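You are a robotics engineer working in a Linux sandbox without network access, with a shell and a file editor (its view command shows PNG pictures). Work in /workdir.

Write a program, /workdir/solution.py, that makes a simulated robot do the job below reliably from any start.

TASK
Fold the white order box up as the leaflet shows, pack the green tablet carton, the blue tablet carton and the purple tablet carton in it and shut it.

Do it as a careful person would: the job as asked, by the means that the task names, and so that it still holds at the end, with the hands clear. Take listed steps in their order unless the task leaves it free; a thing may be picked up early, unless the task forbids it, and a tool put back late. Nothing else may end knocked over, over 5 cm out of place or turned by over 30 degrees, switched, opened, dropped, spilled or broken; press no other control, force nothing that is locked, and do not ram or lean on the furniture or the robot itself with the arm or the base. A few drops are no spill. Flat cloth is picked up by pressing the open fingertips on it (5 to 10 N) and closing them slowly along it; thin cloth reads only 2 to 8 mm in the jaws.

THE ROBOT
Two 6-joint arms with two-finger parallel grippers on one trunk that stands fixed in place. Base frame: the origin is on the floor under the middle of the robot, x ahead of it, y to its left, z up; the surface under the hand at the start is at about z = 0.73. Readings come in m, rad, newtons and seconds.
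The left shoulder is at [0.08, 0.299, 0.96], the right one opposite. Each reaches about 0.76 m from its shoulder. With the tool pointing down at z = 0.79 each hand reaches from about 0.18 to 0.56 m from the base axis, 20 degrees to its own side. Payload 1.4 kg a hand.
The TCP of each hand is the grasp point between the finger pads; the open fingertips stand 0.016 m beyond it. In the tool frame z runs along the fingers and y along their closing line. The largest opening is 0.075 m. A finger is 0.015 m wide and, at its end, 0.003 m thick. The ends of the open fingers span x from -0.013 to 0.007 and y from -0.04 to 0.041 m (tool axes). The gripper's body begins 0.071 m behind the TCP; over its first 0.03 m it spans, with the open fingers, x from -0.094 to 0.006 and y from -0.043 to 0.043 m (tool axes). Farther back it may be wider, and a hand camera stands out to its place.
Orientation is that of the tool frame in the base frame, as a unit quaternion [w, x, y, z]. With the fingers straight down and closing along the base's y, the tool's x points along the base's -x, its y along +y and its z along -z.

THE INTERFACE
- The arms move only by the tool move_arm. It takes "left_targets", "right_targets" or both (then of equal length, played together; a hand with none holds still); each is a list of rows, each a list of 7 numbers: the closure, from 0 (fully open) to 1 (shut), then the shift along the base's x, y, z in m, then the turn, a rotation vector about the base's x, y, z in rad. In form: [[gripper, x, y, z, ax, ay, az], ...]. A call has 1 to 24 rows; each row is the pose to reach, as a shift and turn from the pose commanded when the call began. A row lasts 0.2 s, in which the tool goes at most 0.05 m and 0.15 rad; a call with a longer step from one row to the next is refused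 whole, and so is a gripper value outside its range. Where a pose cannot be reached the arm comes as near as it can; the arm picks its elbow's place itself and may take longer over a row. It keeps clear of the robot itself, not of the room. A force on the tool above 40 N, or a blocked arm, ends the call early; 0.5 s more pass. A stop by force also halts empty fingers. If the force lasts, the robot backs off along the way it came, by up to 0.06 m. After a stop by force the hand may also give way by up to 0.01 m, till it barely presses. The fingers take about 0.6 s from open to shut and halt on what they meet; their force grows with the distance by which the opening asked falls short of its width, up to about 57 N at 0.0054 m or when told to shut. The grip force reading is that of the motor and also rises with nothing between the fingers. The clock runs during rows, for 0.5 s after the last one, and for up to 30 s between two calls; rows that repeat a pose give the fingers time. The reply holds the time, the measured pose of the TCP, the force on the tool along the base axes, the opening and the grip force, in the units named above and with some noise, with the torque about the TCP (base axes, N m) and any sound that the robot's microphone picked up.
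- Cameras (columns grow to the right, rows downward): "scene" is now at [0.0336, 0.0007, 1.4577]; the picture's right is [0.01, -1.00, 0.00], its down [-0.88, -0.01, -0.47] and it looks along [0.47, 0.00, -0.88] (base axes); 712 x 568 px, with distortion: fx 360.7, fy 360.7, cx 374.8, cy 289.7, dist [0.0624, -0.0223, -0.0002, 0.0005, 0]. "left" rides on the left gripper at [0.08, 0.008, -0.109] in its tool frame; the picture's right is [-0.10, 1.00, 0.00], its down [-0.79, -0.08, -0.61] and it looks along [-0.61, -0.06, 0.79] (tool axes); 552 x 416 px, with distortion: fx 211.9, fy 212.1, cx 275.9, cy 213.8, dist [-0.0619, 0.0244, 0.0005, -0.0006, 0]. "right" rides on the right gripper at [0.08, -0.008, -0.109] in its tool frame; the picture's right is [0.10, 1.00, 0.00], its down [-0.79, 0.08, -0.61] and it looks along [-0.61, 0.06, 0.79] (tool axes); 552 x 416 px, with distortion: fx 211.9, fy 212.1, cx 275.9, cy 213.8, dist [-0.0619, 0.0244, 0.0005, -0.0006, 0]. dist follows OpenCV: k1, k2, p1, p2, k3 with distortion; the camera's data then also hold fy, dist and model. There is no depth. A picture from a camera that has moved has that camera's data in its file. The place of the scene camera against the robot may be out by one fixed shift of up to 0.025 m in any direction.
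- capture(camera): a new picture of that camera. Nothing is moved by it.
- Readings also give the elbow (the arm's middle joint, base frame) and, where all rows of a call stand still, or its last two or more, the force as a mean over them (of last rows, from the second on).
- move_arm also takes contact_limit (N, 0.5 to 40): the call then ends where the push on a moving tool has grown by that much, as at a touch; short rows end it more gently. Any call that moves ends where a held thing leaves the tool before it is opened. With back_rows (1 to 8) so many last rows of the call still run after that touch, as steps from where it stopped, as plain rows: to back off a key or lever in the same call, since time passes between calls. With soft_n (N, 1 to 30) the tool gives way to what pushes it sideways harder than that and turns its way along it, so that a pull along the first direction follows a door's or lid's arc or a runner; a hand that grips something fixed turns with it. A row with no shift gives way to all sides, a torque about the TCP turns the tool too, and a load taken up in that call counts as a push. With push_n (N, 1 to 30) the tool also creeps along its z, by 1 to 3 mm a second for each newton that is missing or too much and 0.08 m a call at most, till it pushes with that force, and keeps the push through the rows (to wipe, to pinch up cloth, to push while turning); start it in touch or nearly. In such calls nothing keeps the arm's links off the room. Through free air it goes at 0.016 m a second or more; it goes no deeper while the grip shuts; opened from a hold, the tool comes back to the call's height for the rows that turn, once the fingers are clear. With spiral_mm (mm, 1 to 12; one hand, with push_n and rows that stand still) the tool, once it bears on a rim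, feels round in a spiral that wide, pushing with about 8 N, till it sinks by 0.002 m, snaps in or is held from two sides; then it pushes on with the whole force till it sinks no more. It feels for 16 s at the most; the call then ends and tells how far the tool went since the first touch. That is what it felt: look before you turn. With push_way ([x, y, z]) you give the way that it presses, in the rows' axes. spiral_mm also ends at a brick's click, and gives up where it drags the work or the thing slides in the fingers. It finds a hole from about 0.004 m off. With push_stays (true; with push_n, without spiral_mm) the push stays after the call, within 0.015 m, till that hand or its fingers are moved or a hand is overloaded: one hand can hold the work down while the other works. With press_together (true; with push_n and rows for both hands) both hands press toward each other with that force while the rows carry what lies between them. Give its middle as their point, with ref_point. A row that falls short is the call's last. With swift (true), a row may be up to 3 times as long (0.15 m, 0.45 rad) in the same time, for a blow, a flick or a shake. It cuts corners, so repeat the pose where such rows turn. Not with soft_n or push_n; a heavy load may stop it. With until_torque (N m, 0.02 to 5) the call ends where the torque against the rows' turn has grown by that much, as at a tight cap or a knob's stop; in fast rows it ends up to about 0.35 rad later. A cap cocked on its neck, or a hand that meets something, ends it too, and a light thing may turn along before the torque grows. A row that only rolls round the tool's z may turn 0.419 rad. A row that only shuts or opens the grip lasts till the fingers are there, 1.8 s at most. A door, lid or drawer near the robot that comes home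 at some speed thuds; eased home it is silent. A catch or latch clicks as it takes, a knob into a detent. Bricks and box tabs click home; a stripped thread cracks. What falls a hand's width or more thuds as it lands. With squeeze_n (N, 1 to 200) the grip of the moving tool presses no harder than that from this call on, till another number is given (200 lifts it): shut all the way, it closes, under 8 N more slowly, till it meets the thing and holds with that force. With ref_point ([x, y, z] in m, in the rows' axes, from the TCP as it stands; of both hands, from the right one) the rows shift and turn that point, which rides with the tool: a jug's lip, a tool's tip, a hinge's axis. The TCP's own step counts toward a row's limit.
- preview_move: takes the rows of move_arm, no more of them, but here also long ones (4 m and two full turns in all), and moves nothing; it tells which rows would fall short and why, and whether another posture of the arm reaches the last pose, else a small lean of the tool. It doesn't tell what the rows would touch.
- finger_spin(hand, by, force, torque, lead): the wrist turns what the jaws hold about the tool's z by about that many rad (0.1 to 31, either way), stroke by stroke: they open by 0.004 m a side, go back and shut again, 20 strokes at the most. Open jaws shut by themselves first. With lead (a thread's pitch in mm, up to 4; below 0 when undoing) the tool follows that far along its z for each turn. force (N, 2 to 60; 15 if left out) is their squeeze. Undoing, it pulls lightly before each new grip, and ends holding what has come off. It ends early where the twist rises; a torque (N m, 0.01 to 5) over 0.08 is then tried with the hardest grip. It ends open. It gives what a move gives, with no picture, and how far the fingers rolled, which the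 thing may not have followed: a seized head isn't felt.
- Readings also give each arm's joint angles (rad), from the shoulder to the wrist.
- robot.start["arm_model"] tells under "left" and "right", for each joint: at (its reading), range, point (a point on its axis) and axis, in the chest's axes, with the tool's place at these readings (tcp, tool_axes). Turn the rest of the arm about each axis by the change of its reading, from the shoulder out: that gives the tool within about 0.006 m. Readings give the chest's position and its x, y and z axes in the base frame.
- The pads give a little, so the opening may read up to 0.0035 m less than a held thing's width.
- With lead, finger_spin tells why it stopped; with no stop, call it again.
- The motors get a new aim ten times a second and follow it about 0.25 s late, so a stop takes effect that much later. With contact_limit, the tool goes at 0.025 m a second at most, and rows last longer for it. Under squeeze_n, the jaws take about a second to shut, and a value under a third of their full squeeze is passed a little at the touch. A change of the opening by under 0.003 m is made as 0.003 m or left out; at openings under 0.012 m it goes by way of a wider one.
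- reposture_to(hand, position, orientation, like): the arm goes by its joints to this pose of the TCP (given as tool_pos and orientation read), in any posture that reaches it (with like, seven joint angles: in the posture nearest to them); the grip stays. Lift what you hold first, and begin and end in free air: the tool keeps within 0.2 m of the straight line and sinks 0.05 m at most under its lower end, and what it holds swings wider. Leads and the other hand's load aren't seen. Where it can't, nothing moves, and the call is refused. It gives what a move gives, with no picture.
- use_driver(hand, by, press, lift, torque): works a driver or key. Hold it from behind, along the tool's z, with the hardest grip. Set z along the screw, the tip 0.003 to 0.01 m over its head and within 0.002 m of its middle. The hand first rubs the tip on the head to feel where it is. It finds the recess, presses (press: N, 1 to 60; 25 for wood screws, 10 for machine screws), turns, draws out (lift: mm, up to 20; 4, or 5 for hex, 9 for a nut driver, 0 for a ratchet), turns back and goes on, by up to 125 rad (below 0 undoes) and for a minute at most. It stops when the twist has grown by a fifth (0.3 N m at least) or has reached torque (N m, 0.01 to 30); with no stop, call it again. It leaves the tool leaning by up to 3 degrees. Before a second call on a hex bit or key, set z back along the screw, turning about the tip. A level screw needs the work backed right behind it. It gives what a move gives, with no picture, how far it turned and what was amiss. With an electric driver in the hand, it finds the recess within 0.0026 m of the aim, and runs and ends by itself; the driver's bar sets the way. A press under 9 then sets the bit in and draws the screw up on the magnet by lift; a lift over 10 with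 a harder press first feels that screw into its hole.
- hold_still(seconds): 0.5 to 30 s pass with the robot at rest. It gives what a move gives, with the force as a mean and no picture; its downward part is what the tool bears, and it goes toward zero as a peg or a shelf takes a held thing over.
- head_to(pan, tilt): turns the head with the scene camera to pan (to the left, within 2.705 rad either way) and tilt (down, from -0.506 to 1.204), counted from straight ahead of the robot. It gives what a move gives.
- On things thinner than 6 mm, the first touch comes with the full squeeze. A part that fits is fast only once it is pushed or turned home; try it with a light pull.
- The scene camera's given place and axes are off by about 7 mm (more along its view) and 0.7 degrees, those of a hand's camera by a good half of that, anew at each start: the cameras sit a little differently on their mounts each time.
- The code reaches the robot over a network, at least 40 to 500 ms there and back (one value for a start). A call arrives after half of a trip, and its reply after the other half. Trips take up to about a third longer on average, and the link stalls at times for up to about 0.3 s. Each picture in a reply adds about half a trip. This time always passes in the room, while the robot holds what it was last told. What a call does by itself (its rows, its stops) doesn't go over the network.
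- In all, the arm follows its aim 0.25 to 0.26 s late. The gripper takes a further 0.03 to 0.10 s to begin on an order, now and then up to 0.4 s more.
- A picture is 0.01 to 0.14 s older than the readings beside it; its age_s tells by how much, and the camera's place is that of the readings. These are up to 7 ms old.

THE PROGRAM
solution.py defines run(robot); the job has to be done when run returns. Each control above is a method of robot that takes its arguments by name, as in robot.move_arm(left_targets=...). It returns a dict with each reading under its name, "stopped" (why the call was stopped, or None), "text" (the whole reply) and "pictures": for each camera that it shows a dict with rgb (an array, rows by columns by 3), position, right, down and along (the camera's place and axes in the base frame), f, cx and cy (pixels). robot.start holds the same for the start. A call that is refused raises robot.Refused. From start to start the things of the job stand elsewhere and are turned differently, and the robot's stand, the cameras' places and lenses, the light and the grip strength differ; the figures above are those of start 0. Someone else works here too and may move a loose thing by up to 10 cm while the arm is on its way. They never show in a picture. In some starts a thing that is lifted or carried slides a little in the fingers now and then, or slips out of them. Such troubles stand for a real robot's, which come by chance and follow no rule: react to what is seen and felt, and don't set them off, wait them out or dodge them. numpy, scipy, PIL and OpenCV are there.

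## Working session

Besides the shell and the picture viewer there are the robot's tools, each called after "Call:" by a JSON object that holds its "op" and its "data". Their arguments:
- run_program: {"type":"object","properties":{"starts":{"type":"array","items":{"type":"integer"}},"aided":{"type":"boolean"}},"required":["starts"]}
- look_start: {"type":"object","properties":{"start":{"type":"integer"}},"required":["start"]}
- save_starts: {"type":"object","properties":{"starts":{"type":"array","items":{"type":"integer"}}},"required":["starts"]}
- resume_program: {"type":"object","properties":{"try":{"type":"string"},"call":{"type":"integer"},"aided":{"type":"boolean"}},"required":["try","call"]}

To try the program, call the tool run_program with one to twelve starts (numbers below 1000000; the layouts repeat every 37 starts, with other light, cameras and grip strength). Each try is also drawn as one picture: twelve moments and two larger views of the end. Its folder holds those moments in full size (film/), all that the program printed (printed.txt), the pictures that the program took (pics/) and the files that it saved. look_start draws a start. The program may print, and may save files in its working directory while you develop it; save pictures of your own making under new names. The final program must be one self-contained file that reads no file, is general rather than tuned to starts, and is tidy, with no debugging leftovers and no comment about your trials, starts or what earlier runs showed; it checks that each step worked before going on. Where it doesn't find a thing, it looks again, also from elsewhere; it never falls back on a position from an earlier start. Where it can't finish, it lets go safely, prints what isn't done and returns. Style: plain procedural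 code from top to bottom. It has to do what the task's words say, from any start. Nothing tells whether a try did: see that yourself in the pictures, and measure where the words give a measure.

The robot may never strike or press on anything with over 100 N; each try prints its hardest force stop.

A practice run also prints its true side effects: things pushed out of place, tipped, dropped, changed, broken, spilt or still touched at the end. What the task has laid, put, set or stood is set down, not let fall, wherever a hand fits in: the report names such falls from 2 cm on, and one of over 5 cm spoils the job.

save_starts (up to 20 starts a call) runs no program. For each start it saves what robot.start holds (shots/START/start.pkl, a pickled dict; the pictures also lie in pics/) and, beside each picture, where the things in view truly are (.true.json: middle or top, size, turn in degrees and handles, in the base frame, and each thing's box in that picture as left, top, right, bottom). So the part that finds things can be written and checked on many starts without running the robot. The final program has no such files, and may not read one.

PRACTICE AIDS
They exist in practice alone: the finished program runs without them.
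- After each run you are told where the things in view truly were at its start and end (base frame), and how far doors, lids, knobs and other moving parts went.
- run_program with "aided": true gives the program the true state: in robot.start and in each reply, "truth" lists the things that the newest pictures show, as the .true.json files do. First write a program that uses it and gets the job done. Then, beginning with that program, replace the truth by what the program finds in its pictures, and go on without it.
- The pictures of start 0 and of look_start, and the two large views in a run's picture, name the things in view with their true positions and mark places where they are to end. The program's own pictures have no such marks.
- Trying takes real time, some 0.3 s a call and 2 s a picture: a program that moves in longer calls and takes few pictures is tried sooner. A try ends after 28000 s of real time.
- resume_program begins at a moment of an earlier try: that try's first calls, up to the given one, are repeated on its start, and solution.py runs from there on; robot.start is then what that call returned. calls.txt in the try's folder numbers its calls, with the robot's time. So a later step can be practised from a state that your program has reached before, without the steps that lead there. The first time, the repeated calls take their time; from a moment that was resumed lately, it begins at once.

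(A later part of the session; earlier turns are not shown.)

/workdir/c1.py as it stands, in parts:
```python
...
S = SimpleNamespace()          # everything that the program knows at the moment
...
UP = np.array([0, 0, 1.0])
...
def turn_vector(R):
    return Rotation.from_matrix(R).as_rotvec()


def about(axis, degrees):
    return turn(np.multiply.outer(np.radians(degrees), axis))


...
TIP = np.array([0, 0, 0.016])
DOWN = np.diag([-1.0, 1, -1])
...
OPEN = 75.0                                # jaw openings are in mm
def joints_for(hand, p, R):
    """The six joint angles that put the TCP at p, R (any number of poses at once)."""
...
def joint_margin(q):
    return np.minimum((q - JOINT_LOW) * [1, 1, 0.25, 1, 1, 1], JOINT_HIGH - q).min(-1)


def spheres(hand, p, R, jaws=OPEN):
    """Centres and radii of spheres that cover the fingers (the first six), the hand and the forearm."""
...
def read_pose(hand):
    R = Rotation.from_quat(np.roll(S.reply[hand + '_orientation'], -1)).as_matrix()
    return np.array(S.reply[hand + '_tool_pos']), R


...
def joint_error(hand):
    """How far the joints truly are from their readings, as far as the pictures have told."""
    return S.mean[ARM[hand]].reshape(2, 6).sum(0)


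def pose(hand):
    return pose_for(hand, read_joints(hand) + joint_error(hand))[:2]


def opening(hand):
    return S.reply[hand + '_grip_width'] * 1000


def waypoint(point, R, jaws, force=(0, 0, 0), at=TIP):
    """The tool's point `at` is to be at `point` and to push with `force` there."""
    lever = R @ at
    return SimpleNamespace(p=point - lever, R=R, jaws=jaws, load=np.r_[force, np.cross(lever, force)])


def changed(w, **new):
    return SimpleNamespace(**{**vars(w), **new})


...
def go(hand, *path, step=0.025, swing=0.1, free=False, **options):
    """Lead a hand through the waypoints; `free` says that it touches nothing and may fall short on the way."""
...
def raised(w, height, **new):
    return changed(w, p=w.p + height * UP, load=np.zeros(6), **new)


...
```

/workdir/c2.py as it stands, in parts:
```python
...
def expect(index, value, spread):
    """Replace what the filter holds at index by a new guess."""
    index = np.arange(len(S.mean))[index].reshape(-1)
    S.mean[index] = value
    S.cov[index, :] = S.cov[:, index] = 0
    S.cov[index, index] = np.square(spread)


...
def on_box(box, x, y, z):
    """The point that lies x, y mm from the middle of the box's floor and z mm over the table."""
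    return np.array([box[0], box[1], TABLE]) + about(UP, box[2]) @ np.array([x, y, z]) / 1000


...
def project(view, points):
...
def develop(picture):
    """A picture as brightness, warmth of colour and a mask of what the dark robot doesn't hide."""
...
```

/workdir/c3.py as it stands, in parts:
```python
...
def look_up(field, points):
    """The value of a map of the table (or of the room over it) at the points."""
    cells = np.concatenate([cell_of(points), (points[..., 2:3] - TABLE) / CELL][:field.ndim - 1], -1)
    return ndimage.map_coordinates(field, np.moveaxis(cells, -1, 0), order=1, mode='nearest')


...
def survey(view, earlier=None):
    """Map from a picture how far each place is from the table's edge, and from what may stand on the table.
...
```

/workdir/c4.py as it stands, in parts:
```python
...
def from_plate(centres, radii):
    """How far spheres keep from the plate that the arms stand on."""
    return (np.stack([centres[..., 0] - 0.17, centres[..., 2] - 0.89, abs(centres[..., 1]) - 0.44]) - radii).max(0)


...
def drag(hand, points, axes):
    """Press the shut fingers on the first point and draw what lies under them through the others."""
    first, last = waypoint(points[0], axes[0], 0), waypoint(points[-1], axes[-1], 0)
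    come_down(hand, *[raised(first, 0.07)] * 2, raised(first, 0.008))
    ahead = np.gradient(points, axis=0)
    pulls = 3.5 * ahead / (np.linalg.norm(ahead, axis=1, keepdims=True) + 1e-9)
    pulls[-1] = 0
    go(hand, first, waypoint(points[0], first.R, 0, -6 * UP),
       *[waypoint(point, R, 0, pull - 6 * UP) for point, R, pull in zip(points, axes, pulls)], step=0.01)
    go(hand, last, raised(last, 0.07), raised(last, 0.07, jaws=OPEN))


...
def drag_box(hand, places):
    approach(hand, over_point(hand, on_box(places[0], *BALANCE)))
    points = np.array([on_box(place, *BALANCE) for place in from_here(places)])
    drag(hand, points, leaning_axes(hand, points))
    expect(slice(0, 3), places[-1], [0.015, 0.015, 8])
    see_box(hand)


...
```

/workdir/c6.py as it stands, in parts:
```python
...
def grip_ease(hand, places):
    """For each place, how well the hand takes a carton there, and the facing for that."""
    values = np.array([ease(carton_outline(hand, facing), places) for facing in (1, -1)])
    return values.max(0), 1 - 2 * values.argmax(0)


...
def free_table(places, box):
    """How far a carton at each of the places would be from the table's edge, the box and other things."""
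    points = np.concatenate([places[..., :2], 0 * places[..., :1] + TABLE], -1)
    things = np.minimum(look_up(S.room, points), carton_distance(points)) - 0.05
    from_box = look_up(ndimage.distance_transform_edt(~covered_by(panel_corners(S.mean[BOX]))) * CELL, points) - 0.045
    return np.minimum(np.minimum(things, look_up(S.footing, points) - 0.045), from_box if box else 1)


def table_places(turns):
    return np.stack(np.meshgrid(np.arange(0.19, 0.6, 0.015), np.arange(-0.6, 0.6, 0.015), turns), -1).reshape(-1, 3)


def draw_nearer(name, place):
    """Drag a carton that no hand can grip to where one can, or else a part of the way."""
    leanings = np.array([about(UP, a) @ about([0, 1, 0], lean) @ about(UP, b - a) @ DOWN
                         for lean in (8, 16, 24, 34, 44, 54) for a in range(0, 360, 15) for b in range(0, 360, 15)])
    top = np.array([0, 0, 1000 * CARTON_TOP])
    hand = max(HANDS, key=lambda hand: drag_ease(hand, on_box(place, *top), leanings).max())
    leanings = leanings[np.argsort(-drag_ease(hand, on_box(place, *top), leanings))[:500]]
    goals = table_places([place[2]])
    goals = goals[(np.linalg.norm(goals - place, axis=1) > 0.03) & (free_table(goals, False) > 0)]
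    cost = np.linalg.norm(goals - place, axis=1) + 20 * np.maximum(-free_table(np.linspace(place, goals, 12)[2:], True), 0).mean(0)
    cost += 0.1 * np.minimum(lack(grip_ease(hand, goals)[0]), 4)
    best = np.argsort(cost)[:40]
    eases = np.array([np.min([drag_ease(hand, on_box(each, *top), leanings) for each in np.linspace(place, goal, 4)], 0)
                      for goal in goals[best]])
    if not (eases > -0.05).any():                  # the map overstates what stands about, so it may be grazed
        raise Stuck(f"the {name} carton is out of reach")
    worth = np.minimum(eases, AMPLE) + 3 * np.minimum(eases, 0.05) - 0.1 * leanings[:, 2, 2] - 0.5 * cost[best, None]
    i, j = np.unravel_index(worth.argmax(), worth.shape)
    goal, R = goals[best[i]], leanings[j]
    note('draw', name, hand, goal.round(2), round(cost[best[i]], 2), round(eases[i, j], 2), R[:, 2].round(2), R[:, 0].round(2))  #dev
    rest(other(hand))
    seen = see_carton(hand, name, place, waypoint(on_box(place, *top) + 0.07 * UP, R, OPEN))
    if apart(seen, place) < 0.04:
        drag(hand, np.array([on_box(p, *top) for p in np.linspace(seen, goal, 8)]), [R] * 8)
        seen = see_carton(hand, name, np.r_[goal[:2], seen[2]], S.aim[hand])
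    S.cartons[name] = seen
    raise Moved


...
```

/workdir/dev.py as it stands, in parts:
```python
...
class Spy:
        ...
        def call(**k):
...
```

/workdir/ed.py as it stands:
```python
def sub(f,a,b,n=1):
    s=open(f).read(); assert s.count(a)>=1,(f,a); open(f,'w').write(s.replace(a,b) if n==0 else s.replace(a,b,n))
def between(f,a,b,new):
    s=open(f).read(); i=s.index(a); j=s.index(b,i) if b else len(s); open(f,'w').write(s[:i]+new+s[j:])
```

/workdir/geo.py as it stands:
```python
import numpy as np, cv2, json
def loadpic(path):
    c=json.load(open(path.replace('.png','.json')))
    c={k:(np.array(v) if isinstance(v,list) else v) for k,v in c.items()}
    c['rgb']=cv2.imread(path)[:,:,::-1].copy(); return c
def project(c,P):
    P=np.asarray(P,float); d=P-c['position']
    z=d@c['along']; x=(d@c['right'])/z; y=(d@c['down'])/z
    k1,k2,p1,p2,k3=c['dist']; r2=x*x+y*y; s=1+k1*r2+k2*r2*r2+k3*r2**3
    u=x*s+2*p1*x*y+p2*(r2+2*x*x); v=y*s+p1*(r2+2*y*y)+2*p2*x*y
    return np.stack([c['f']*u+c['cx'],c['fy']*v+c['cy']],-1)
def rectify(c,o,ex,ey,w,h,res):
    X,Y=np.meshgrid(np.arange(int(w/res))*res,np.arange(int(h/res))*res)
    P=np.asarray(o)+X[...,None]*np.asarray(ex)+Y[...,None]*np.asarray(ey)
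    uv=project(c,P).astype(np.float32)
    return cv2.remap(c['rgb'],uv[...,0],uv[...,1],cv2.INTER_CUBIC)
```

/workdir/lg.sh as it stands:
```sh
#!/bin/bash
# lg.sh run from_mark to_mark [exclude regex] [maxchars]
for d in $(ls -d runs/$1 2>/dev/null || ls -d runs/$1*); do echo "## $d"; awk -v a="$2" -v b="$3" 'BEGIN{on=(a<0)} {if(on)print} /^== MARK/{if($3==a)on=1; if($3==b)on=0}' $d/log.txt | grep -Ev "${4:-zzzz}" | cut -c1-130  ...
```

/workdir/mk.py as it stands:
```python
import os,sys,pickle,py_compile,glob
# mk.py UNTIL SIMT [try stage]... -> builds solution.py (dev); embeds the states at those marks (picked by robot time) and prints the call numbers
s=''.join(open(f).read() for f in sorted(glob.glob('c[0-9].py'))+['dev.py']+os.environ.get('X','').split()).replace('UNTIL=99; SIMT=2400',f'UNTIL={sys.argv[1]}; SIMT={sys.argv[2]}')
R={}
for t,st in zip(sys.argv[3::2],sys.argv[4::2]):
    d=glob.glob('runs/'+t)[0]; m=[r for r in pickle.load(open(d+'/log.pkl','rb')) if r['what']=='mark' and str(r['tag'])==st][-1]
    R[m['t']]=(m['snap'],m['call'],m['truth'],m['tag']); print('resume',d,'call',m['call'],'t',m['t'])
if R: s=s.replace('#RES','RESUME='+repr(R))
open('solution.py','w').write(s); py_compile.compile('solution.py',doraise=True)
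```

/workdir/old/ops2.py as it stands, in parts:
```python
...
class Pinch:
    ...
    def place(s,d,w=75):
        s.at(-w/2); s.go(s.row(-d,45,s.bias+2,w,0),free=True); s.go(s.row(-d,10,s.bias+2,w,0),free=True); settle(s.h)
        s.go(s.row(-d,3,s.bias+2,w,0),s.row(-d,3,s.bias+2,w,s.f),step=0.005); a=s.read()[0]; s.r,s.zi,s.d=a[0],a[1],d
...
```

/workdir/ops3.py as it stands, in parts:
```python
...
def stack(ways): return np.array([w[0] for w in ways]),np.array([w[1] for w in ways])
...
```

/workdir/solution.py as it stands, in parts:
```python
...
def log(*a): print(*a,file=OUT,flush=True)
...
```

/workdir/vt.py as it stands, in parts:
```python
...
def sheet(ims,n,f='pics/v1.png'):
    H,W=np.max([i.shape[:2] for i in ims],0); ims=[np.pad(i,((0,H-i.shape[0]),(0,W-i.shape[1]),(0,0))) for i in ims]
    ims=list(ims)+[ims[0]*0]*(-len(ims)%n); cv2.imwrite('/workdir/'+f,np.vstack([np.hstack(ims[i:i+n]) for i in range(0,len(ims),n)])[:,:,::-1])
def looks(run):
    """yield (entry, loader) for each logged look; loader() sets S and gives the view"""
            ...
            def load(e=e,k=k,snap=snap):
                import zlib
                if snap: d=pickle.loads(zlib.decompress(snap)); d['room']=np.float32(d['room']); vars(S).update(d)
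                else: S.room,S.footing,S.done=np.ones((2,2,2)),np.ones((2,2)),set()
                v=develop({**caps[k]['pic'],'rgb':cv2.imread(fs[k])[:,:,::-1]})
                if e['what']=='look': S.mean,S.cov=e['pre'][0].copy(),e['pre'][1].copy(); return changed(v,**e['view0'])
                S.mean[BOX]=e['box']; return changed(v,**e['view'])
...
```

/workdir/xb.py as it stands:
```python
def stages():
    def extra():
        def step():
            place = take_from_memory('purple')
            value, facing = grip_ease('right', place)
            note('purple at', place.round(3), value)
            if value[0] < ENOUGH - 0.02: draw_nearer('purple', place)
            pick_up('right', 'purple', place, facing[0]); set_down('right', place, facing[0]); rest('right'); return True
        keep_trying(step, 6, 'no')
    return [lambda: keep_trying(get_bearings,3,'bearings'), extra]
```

View /workdir/pics/v1.png

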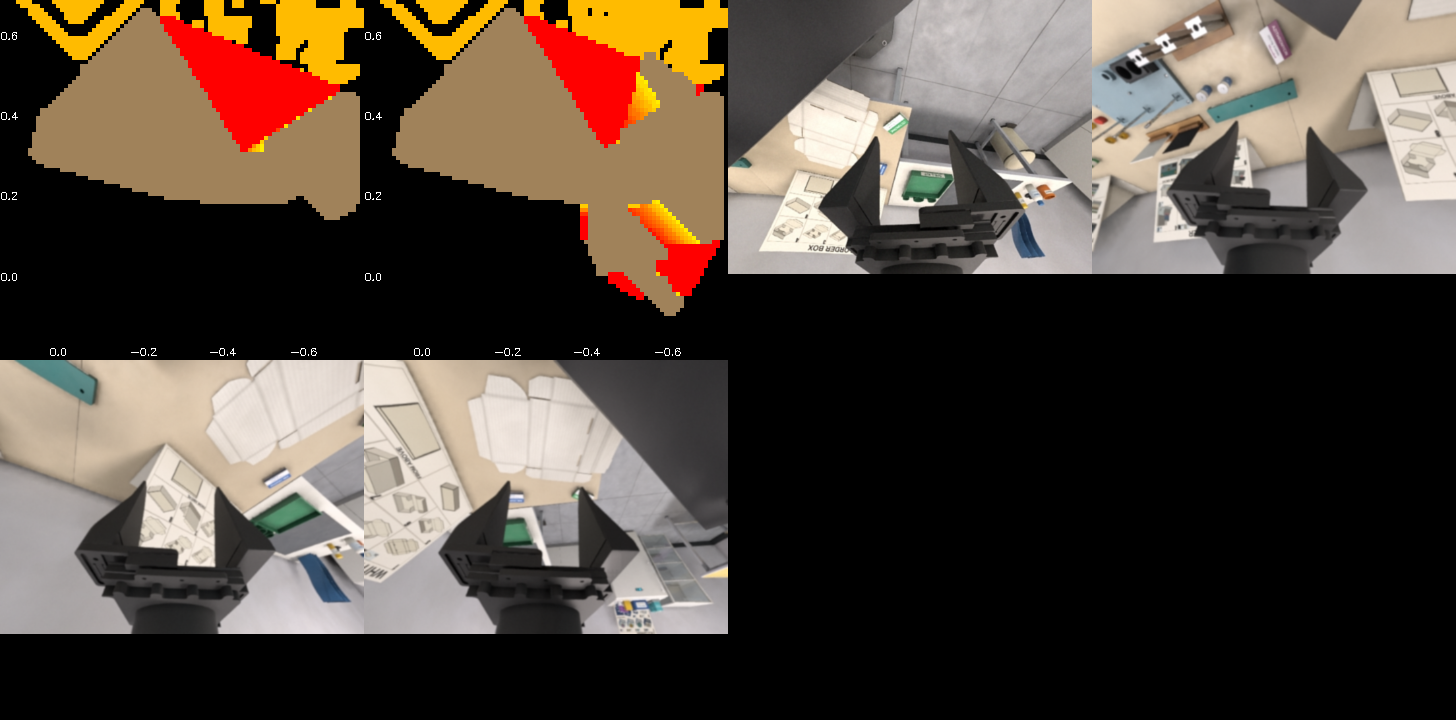

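```bash
cd /workdir && cat > t14.py <<'E'
from vt import *
for r in ('077_start8','077_start82'):
    T={}
    for e in pickle.load(open(f'runs/{r}/log.pkl','rb')):
        if 'truth' in e: T.update(e['truth'])
        if e['what']=='look': S.mean=e['post']
        if e['what']=='move_arm' and 'right_targets' in e['args'] and (e['call'] in (15,13,31,34,35,53,56,57,58) ):
            S.reply=e; p,R=read_pose('right'); c,rad=spheres('right',p,R); fp=from_plate(c,rad)
            print(r,e['call'],'read',p.round(3),R[:,2].round(2),R[:,0].round(2),'believed-read',((pose('right')[0]-p)*1000).round(),'OOR' if 'out of reach' in e['text'] else '',fp.argmin(),c[fp.argmin()].round(3),fp.min().round(3))
    print(np.degrees(joint_error('right')).round(1))
for k,t in T.items():
    if 'now' not in t: print(k,{a:b for a,b in t.items() if a not in('name','box')})
E
python3 t14.py
```

```text
077_start8 13 read [ 0.322 -0.215  0.834] [-0.   -0.01 -1.  ] [-0.31  0.95 -0.  ] believed-read [0. 0. 0.]  5 [ 0.291 -0.254  0.884] 0.093
077_start8 31 read [ 0.129 -0.505  0.996] [ 0.01 -0.01 -1.  ] [-0.29  0.96 -0.01] believed-read [ 1. -5.  1.]  1 [ 0.092 -0.517  0.986] 0.088
077_start8 34 read [ 0.113 -0.453  0.879] [-0.11 -0.01 -0.99] [ 0.87  0.48 -0.1 ] believed-read [ 1. -7. -1.] OOR 1 [ 0.092 -0.419  0.872] -0.026
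077_start8 35 read [ 0.113 -0.456  0.879] [-0.11 -0.02 -0.99] [ 0.87  0.48 -0.11] believed-read [ 1. -7. -1.] OOR 1 [ 0.092 -0.421  0.871] -0.027
077_start8 53 read [ 0.116 -0.456  0.874] [-0.16  0.1  -0.98] [ 0.87  0.48 -0.09] believed-read [ 1. -6. -1.] OOR 1 [ 0.096 -0.421  0.872] -0.026
077_start8 56 read [ 0.116 -0.459  0.873] [-0.16  0.08 -0.98] [ 0.87  0.48 -0.1 ] believed-read [ 1. -6. -1.] OOR 1 [ 0.096 -0.424  0.871] -0.024
077_start8 57 read [ 0.117 -0.462  0.788] [-0.15  0.09 -0.98] [ 0.87  0.48 -0.09] believed-read [ 1. -7.  1.] OOR 5 [ 0.081 -0.444  0.846] -0.024
077_start8 58 read [ 0.117 -0.461  0.787] [-0.15  0.09 -0.98] [ 0.87  0.48 -0.08] believed-read [ 1. -7.  1.] OOR 5 [ 0.08  -0.443  0.845] -0.025
[ 0.4 -3.   2.  -3.5  0.5 -1.1]
077_start82 13 read [ 0.323 -0.21   0.833] [-0.01  0.01 -1.  ] [-0.32  0.95  0.01] believed-read [ 0.  0. -0.]  12 [ 0.296 -0.13   0.952] 0.094
077_start82 31 read [ 0.13  -0.508  1.   ] [ 0.02 -0.01 -1.  ] [-0.28  0.96 -0.01] believed-read [ 1. -6. -2.]  1 [ 0.092 -0.52   0.99 ] 0.092
077_start82 34 read [ 0.117 -0.454  0.878] [-0.1   0.01 -0.99] [ 0.88  0.47 -0.09] believed-read [ 1. -6. -4.] OOR 1 [ 0.097 -0.419  0.872] -0.026
077_start82 35 read [ 0.117 -0.457  0.878] [-0.11  0.   -0.99] [ 0.88  0.46 -0.09] believed-read [ 1. -6. -4.] OOR 1 [ 0.097 -0.423  0.871] -0.025
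077_start82 53 read [ 0.115 -0.455  0.878] [-0.11  0.02 -0.99] [ 0.88  0.47 -0.09] believed-read [ 1. -6. -4.] OOR 1 [ 0.095 -0.421  0.872] -0.026
077_start82 56 read [ 0.129 -0.508  0.998] [ 0.01 -0.01 -1.  ] [-0.27  0.96 -0.01] believed-read [ 1. -6. -2.]  1 [ 0.092 -0.519  0.989] 0.091
[ 0.5 -3.6  3.1 -4.8  0.6 -1.8]
box {'centre': [0.263, -0.102, 0.731], 'size': [0.173, 0.113, 0.003], 'yaw': -150.0, 'tilt': 0, 'foot_top_z': [0.73, 0.733]}
green tablet carton {'centre': [0.366, 0.074, 0.738], 'size': [0.072, 0.04, 0.017], 'yaw': -82.0, 'tilt': 0, 'foot_top_z': [0.73, 0.747]}
inside {'top': [0.263, -0.103, 0.733], 'size': [0.146, 0.076], 'yaw': -150.0}
blue tablet carton {'centre': [0.518, -0.12, 0.738], 'size': [0.072, 0.04, 0.017], 'yaw': -55.0, 'tilt': 0, 'foot_top_z': [0.73, 0.747]}
leaflet {'centre': [0.557, -0.411, 0.863], 'size': [0.42, 0.193, 0.265], 'yaw': -147.0, 'tilt': 0, 'foot_top_z': [0.73, 0.995]}
grooved post {'centre': [-0.101, -0.586, 0.794], 'size': [0.024, 0.02, 0.112], 'yaw': -135.0, 'tilt': 0, 'foot_top_z': [0.738, 0.85]}
lamp bar {'centre': [0.096, -0.648, 0.738], 'size': [0.26, 0.05, 0.016], 'yaw': -135.0, 'tilt': 0, 'foot_top_z': [0.73, 0.746]}
battery {'centre': [-0.023, -0.663, 0.755], 'size': [0.026, 0.026, 0.05], 'yaw': -135.0, 'tilt': 0, 'foot_top_z': [0.73, 0.78]}
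peg board {'centre': [-0.062, -0.547, 0.744], 'size': [0.15, 0.056, 0.028], 'yaw': -135.0, 'tilt': 0, 'foot_top_z': [0.73, 0.758]}
black panel {'centre': [-0.051, -0.81, 0.791], 'size': [0.094, 0.003, 0.107], 'yaw': -135.0, 'tilt': 2, 'foot_top_z': [0.738, 0.845]}
purple tablet carton {'centre': [0.098, -0.489, 0.738], 'size': [0.072, 0.04, 0.017], 'yaw': -33.0, 'tilt': 0, 'foot_top_z': [0.73, 0.747]}
```

```bash
cd /workdir && cat > tv1.py <<'E'
from vt import *
ims=[]
L=pickle.load(open('runs/077_start8/log.pkl','rb')); caps={e['call']:e for e in L if e['what']=='capture'}
for e,load in looks('077_start8'):
    if e['what']=='carton' and e['a'][0]=='purple' and e['r'] is not None and e['call'] in(33,55):
        v=load(); raw=develop({**caps[e['call']]['pic'],'rgb':np.uint8(v.rgb)}); im=cv2.resize(np.uint8(np.clip(v.rgb-6,0,255)),None,fx=1.5,fy=1.5,interpolation=cv2.INTER_CUBIC)
        print(raw.at.round(3),v.at.round(3),np.degrees(turn_vector(v.R@raw.R.T)).round(1))
        for w,col in((v,(255,0,0)),(raw,(0,200,0))):
            for c,yaw,sx,sy,z in(((.098,-.489),-33,36,20,17),((.096,-.648),-135,130,25,16),((-.062,-.547),-135,75,28,28),((-.023,-.663),-135,13,13,50)):
                P=np.array([on_box(np.r_[c,yaw],a*sx,b*sy,z) for a,b in((1,1),(1,-1),(-1,-1),(-1,1))]); cv2.polylines(im,[np.int32(project(w,P)*1.5)],True,col,1)
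        ims.append(im)
sheet(ims,2)
E
rm -f pics/v1.png; python3 tv1.py
```

```text
[ 0.097 -0.43   1.105] [ 0.093 -0.425  1.1  ] [-4.1 -0.8  1.4]
[ 0.2   -0.423  0.975] [ 0.202 -0.418  0.973] [-4.  -0.5  1.5]
```

View /workdir/pics/v1.png

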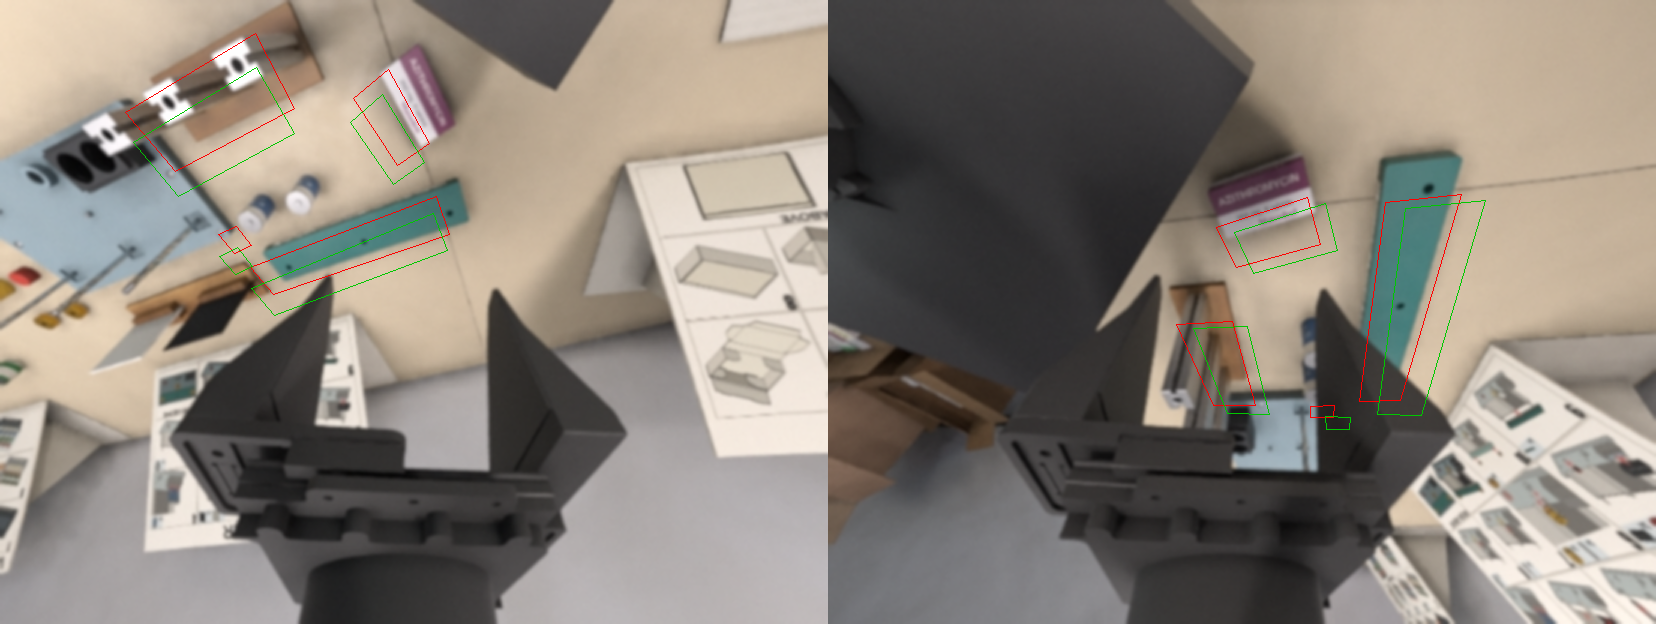

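```bash
cd /workdir && cat > t13.py <<'E'
from vt import *
A=[a for a in looks('077_start8') if a[0]['what']=='carton']
for e,load in A:
    if e['call']==33 and e['r'] is not None: v=load(); S.cartons['purple']=e['r']; survey(v,S.map); place=S.cartons.pop('purple'); break
leanings = np.array([about(UP, a) @ about([0, 1, 0], lean) @ about(UP, b - a) @ DOWN for lean in (8,16,24,34,44,54) for a in range(0, 360, 15) for b in range(0, 360, 15)])
def parts(hand,pt,R,jaws):
    p=pt-R@TIP; q=joints_for(hand,p,R); c,r=spheres(hand,p,R,jaws)
    return np.stack([joint_margin(q),from_plate(c,r).min(-1),(look_up(S.room,c)-r).min(-1),(look_up(S.room,c)-r).argmin(-1),from_plate(c,r).argmin(-1)],-1)
if __name__=='__main__':
 for jaws in (60,0):
  for end in (0,24):
   for goal in ((.21,-.46),(.25,-.47)):
    P=np.array([parts('right',on_box(np.r_[p,place[2]],end,0,17+h),leanings,jaws) for p in np.linspace(place[:2],goal,4) for h in (0,60)])
    v=np.min([(P[...,0]-.05)/5,P[...,1],P[...,2]],0); i=v.min(0).argmax(); print(jaws,end,goal,v.min(0).max().round(3),leanings[i][:,2].round(2),leanings[i][:,0].round(2),P[v[:,i].argmin(),i].round(3),v[:,i].argmin())
 g=table_places([place[2]]); g=g[(abs(g[:,0]-.3)<.12)&(abs(g[:,1]+.45)<.15)]; X=len(set(g[:,0].round(3)))
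 for name,val in(('grip',grip_ease('right',g)[0]),('free',free_table(g,False))):
    print(name,'x',sorted(set(g[:,0].round(3)))[::2]); 
    for y in sorted(set(g[:,1].round(3)))[::2]: print(y,(val[abs(g[:,1]-y)<.001][::2]*100).round().astype(int))
E
python3 t13.py
```

```text
60 0 (0.21, -0.46) -0.018 [-0.39 -0.11 -0.91] [ 0.44  0.85 -0.29] [ 0.548 -0.015 -0.018  6.     9.   ] 2
60 0 (0.25, -0.47) -0.015 [-0.39 -0.11 -0.91] [ 0.44  0.85 -0.29] [ 0.467 -0.015 -0.008  6.     9.   ] 0
60 24 (0.21, -0.46) -0.013 [-0.48 -0.28 -0.83] [-0.07  0.96 -0.28] [ 0.446  0.027 -0.013 14.     1.   ] 6
60 24 (0.25, -0.47) -0.014 [-0.24 -0.14 -0.96] [ 0.67  0.69 -0.27] [ 0.393  0.033 -0.014 12.     7.   ] 6
0 0 (0.21, -0.46) -0.015 [ 0.    0.14 -0.99] [0.97 0.26 0.04] [ 0.255 -0.011 -0.015  8.     9.   ] 6
0 0 (0.25, -0.47) -0.015 [-0.39 -0.11 -0.91] [ 0.44  0.85 -0.29] [ 0.467 -0.015 -0.008  6.     9.   ] 0
0 24 (0.21, -0.46) -0.012 [-0.24 -0.14 -0.96] [ 0.67  0.69 -0.27] [ 0.474 -0.012 -0.009  6.     9.   ] 2
0 24 (0.25, -0.47) -0.012 [-0.35 -0.2  -0.91] [ 0.44  0.83 -0.35] [ 0.454 -0.012 -0.011  6.     9.   ] 0
grip x [np.float64(0.19), np.float64(0.22), np.float64(0.25), np.float64(0.28), np.float64(0.31), np.float64(0.34), np.float64(0.37), np.float64(0.4)]
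-0.6 [-6 -2  7 15 25 16 11  3]
-0.57 [-2  2  1  8 18  5 -1 -4]
-0.54 [ -5   1   3   9  11  -3 -11  -6]
-0.51 [ -6  -1  -1   7  -2  -9 -12 -12]
-0.48 [-16 -16  -7  -1 -12 -14 -14 -14]
-0.45 [-22 -22  -7 -12 -14 -14 -14 -14]
-0.42 [-22 -22  -7 -13 -14 -14 -14 -14]
-0.39 [-22 -22  -7  -6 -14 -14 -14 -14]
-0.36 [-22 -22  -7   3  -6 -12 -14 -14]
-0.33 [-22 -22  -7   8   7   0  -8 -14]
free x [np.float64(0.19), np.float64(0.22), np.float64(0.25), np.float64(0.28), np.float64(0.31), np.float64(0.34), np.float64(0.37), np.float64(0.4)]
-0.6 [-5 -3  0  3  6  4  1 -1]
-0.57 [-6 -4 -1  2  4  2 -1 -3]
-0.54 [-6 -3  0  3  2  1 -2 -5]
-0.51 [-6 -3  0  2 -1 -2 -3 -6]
-0.48 [-3 -1  1  1 -1 -5 -6 -7]
-0.45 [-1  0  2  0 -3 -6 -8 -9]
-0.42 [-4 -2  1  1 -1 -3 -5 -6]
-0.39 [-6 -3  0  3  1 -1 -2 -4]
-0.36 [-6 -2  0  3  3  2  0 -1]
-0.33 [-7 -3  0  3  6  4  3  1]
```

```bash
cd /workdir && cat > e1.py <<'E'
from ed import *
sub('c6.py',"waypoint(on_box(place, *top) + 0.07 * UP, R, OPEN))","waypoint(on_box(place, *top) + 0.07 * UP, R, 0))")
sub('c4.py',"    go(hand, last, raised(last, 0.07), raised(last, 0.07, jaws=OPEN))\n","    go(hand, last, raised(last, 0.07))\n")
sub('c4.py',"    expect(slice(0, 3), places[-1], [0.015, 0.015, 8])\n","    go(hand, changed(S.aim[hand], jaws=OPEN))\n    expect(slice(0, 3), places[-1], [0.015, 0.015, 8])\n")
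E
python3 e1.py; X=xb.py python3 mk.py 8 400
```

```text
(no output)
```

Call:
{"op": "run_program", "data": {"starts": [8], "aided": true}}

```text
start 8: the program ran to its end; ended at 169 s after 90 calls; force stops 0; side effects: none; picture: runs/083_start8/film.png
truly, at the start (base frame, m): white order box middle [0.263, -0.102, 0.731], turned -150.0 degrees; green tablet carton middle [0.366, 0.074, 0.738], turned -82.0 degrees; white order box inside top [0.263, -0.103, 0.733], turned -150.0 degrees; blue tablet carton middle [0.518, -0.12, 0.738], turned -55.0 degrees; white order box left front ear middle [0.316, 0.02, 0.731], turned to -0.0 degrees (shut 90.0, open 0.0); white order box wall top middle [0.213, -0.014, 0.731], turned to -0.0 degrees (shut 90.0, open 0.0); white order box front wall middle [0.224, -0.034, 0.731], turned to -0.0 degrees (shut 90.0, open 0.0); white order box inner wall middle [0.201, 0.007, 0.731], turned to -0.0 degrees (shut 90.0, open 0.0); white order box left side middle [0.356, -0.049, 0.731], turned to 0.0 degrees (shut 90.0, open 0.0); white order box left back ear middle [0.393, -0.115, 0.731], turned to 0.0 degrees (shut 90.0, open 0.0); white order box back wall middle [0.301, -0.169, 0.731], turned to -0.0 degrees (shut 90.0, open 0.0); white order box right side middle [0.169, -0.155, 0.731], turned to 0.0 degrees (shut 90.0, open 0.0); white order box lid flap middle [0.37, -0.29, 0.731], turned to 0.0 degrees (shut 90.0, open 0.0); leaflet middle [0.557, -0.411, 0.863], turned -147.0 degrees; white order box right lid wing middle [0.253, -0.281, 0.731], turned to 0.0 degrees (shut 90.0, open 0.0); white order box lid middle [0.336, -0.231, 0.731], turned to -0.0 degrees (shut 90.0, open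 0.0)
truly, at the end (base frame, m): white order box middle [0.263, -0.102, 0.731], turned -150.0 degrees; green tablet carton middle [0.366, 0.074, 0.738], turned -82.0 degrees; white order box inside top [0.263, -0.103, 0.733], turned -150.0 degrees; blue tablet carton middle [0.518, -0.12, 0.738], turned -55.0 degrees; purple tablet carton middle [0.29, -0.587, 0.738], turned -35.0 degrees; grooved post middle [-0.022, -0.507, 0.794], turned -135.0 degrees; grooved post middle [-0.062, -0.547, 0.794], turned -135.0 degrees; battery middle [0.021, -0.619, 0.755], turned -135.0 degrees; lamp bar middle [0.096, -0.648, 0.738], turned -135.0 degrees; grooved post middle [-0.101, -0.586, 0.794], turned -135.0 degrees; battery middle [-0.023, -0.663, 0.755], turned -135.0 degrees; peg board middle [-0.062, -0.547, 0.744], turned -135.0 degrees; black panel middle [-0.052, -0.81, 0.791], turned -135.0 degrees; white order box right lid wing middle [0.253, -0.281, 0.731], turned to 0.0 degrees (shut 90.0, open 0.0); white order box right back ear middle [0.208, -0.221, 0.731], turned to 0.0 degrees (shut 90.0, open 0.0); white order box lid flap middle [0.37, -0.29, 0.731], turned to 0.0 degrees (shut 90.0, open 0.0)
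truly, parts that move: white order box left front ear turns from 90 (shut) to 0 (open) degrees: -0 at the start, -0 to -0 on the way, -0 at the end; white order box wall top turns from 90 (shut) to 0 (open) degrees: -0 at the start, -0 to -0 on the way, -0 at the end; white order box front wall turns from 90 (shut) to 0 (open) degrees: -0 at the start, -0 to -0 on the way, -0 at the end; white order box inner wall turns from 90 (shut) to 0 (open) degrees: -0 at the start, -0 to -0 on the way, -0 at the end; white order box left side turns from 90 (shut) to 0 (open) degrees: 0 at the start, 0 to 0 on the way, 0 at the end; white order box left back ear turns from 90 (shut) to 0 (open) degrees: 0 at the start, 0 to 0 on the way, 0 at the end; white order box back wall turns from 90 (shut) to 0 (open) degrees: -0 at the start, -0 to -0 on the way, -0 at the end; white order box right side turns from 90 (shut) to 0 (open) degrees: 0 at the start, 0 to 0 on the way, 0 at the end
```

```bash
cd /workdir; ./lg.sh 083 0 9
```

```text
## runs/083_start8
purple at [0.114 -0.461 -35 ] [-0.22]|draw purple right [0.24 -0.46 -35 ] 0.52 -0.04 [-0.39 -0.11 -0.91] [0.44 0.85 -0.29]|!! 34 travel ["right hand out of reach, approached as far as the arm can: row 12 (row 12: the arm would meet the robots body;|carton purple q51 False|purple at [0.114 -0.46 -35 ] [-0.22]|draw purple right [0.24 -0.46 -35 ] 0.52 -0.03 [-0.56 0 -0.83] [0.59 0.71 -0.4 ]|!! 53 travel ["right hand out of reach, approached as far as the arm can: row 16 (row 16: the arm would meet the robots body;|carton purple q67 [5 15 1 0]|carton purple q81 [-6 4 1 0]|purple at [0.19 -0.465 -31 ] [-0.2139]|draw purple right [0.31 -0.58 -31 ] 0.27 0.08 [-0.07 0.12 -0.99] [-1 0 0.07]|carton purple q65 [8 14 -4 0]|carton purple q75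 [12 13 -2 0]|purple at [0.307 -0.578 -37 ] [0.2122]|carton purple q72 [14 9 -3 0]|grip 38.9|carry at 35|lowered 9|== MARK 1 call 90 t 169 [0.27 -0.11 -151.28]|END 169.4|
```

```bash
cd /workdir && cat > t14.py <<'E'
from vt import *
for e in pickle.load(open(f'runs/{sys.argv[1]}/log.pkl','rb')):
    if e['what']=='look': S.mean=e['post']
    if e['what']=='move_arm' and 'right_targets' in e['args'] and int(sys.argv[2])<=e['call']<=int(sys.argv[3]):
        S.reply=e; p,R=read_pose('right'); c,rad=spheres('right',p,R,opening('right')); fp=from_plate(c,rad)
        print(e['call'],'n%d'%len(e['args']['right_targets']),p.round(3),R[:,2].round(2),R[:,0].round(2),round(opening('right')),np.round(e['right_contact_force']).astype(int),re.findall(r'short by [^)]*',e['text']),fp.argmin(),c[fp.argmin()].round(3),fp.min().round(3))
E
python3 t14.py 083_start8 34 36;  python3 t14.py 083_start8 53 90
```

```text
34 n13 [ 0.117 -0.451  0.867] [-0.43 -0.02 -0.9 ] [ 0.45  0.86 -0.23] 0 [ 0 -1  1] ['short by 0.006 m and 0.0 rad'] 3 [ 0.114 -0.459  0.885] 0.003
53 n17 [ 0.119 -0.456  0.865] [-0.6   0.06 -0.8 ] [ 0.58  0.72 -0.38] 0 [0 0 1] ['short by 0.005 m and 0.0 rad'] 3 [ 0.118 -0.462  0.884] 0.006
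56 n5 [ 0.11  -0.467  0.782] [-0.59  0.06 -0.81] [ 0.58  0.73 -0.37] 0 [1 0 1] [] 9 [ 0.14  -0.473  0.871] 0.001
57 n3 [ 0.111 -0.473  0.77 ] [-0.57  0.04 -0.82] [ 0.59  0.72 -0.38] 0 [2 0 7] [] 9 [ 0.14  -0.477  0.859] 0.005
58 n17 [ 0.211 -0.466  0.772] [-0.69  0.   -0.72] [ 0.49  0.74 -0.47] 0 [-5 -1 11] [] 1 [ 0.203 -0.466  0.767] 0.025
59 n4 [ 0.242 -0.469  0.825] [-0.59  0.01 -0.8 ] [ 0.58  0.69 -0.42] 0 [ 0 -2 -1] [] 7 [ 0.245 -0.503  0.934] 0.043
60 n1 [ 0.24  -0.467  0.827] [-0.6   0.02 -0.8 ] [ 0.58  0.7  -0.42] 0 [-1 -1 -1] [] 7 [ 0.244 -0.502  0.936] 0.042
63 n24 [ 0.187 -0.461  0.886] [-0.12  0.23 -0.97] [-0.99  0.03  0.13] 0 [0 0 0] [] 0 [ 0.187 -0.457  0.878] 0.009
64 n2 [ 0.185 -0.46   0.83 ] [-0.12  0.23 -0.97] [-0.99  0.02  0.13] 0 [0 0 0] [] 0 [ 0.185 -0.456  0.822] 0.008
67 n4 [ 0.195 -0.447  0.781] [-0.13  0.22 -0.97] [-0.99  0.03  0.14] 0 [0 1 1] [] 12 [ 0.127 -0.47   0.907] -0.002
68 n1 [ 0.202 -0.452  0.778] [-0.11  0.19 -0.98] [-0.99  0.02  0.12] 0 [ 1 -1  0] [] 12 [ 0.131 -0.472  0.903] 0.0
69 n1 [ 0.196 -0.448  0.786] [-0.14  0.2  -0.97] [-0.99  0.02  0.14] 0 [ 1 -2 -1] [] 12 [ 0.128 -0.47   0.912] -0.002
70 n3 [ 0.199 -0.451  0.768] [-0.12  0.18 -0.98] [-0.99  0.02  0.12] 0 [0 0 4] [] 12 [ 0.128 -0.472  0.894] -0.0
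71 n24 [ 0.306 -0.582  0.768] [-0.14  0.18 -0.97] [-0.99  0.01  0.14] 0 [-2  4 10] [] 17 [ 0.309 -0.549  1.051] 0.121
72 n4 [ 0.312 -0.59   0.829] [-0.11  0.15 -0.98] [-0.99  0.01  0.12] 0 [ 0  0 -1] [] 12 [ 0.241 -0.607  0.955] 0.135
73 n1 [ 0.31  -0.587  0.83 ] [-0.12  0.17 -0.98] [-0.99  0.01  0.13] 0 [ 0  0 -1] [] 12 [ 0.24  -0.606  0.957] 0.134
76 n8 [ 0.301 -0.571  0.799] [-0.04  0.07 -1.  ] [-0.78  0.62  0.07] 75 [ 1 -1  0] [] 12 [ 0.239 -0.526  0.922] 0.054
79 n3 [ 0.302 -0.575  0.763] [-0.04  0.06 -1.  ] [-0.77  0.64  0.07] 60 [1 0 0] [] 12 [ 0.242 -0.528  0.887] 0.056
80 n1 [ 0.303 -0.576  0.763] [-0.04  0.06 -1.  ] [-0.77  0.63  0.07] 60 [ 2 -1  0] [] 12 [ 0.242 -0.529  0.886] 0.057
81 n1 [ 0.302 -0.575  0.763] [-0.04  0.06 -1.  ] [-0.77  0.63  0.07] 60 [ 2  0 -1] [] 12 [ 0.241 -0.528  0.887] 0.056
82 n4 [ 0.302 -0.575  0.75 ] [-0.04  0.05 -1.  ] [-0.77  0.63  0.07] 60 [0 2 7] [] 12 [ 0.241 -0.528  0.873] 0.056
83 n1 [ 0.301 -0.577  0.749] [-0.05  0.05 -1.  ] [-0.78  0.63  0.06] 39 [0 0 9] [] 12 [ 0.24  -0.529  0.872] 0.057
85 n2 [ 0.31  -0.587  0.777] [-0.03  0.02 -1.  ] [-0.78  0.63  0.03] 39 [ 0  0 -1] [] 12 [ 0.247 -0.536  0.898] 0.064
86 n3 [ 0.3   -0.57   0.769] [-0.05  0.05 -1.  ] [-0.79  0.61  0.07] 39 [ 2 -1 -2] [] 12 [ 0.24  -0.524  0.893] 0.052
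87 n1 [ 0.301 -0.572  0.769] [-0.05  0.05 -1.  ] [-0.79  0.61  0.06] 39 [-1  0  2] [] 12 [ 0.24  -0.525  0.892] 0.053
88 n5 [ 0.299 -0.57   0.75 ] [-0.05  0.06 -1.  ] [-0.79  0.61  0.08] 39 [0 1 6] [] 12 [ 0.238 -0.525  0.874] 0.053
89 n8 [ 0.307 -0.578  0.804] [-0.03  0.03 -1.  ] [-0.79  0.61  0.04] 75 [-1  0 -1] [] 12 [ 0.244 -0.53   0.925] 0.058
90 n12 [ 0.126 -0.51   0.995] [ 0.01 -0.05 -1.  ] [-0.29  0.96 -0.05] 75 [0 0 2] [] 0 [ 0.164 -0.5    0.985] 0.087
```

```bash
cd /workdir && sed -i "/note('eased', lid_truth())  #dev/d; /note('off', lid_truth())  #dev/d" c5.py && python3 mk.py 8 2100 && python3 mock.py 058_start45 -1 2>&1 | tail -3 | cut -c1-600
```

```text
058_start45 ERR 0 warn 1 legs 40 calls 106 s cpu 4
Error look:2128 < see_box:982 < approach:993 < drag_box:1104 < bring:1217 < step:1238 TypeError("fake() got an unexpected keyword argument 'least'")
```

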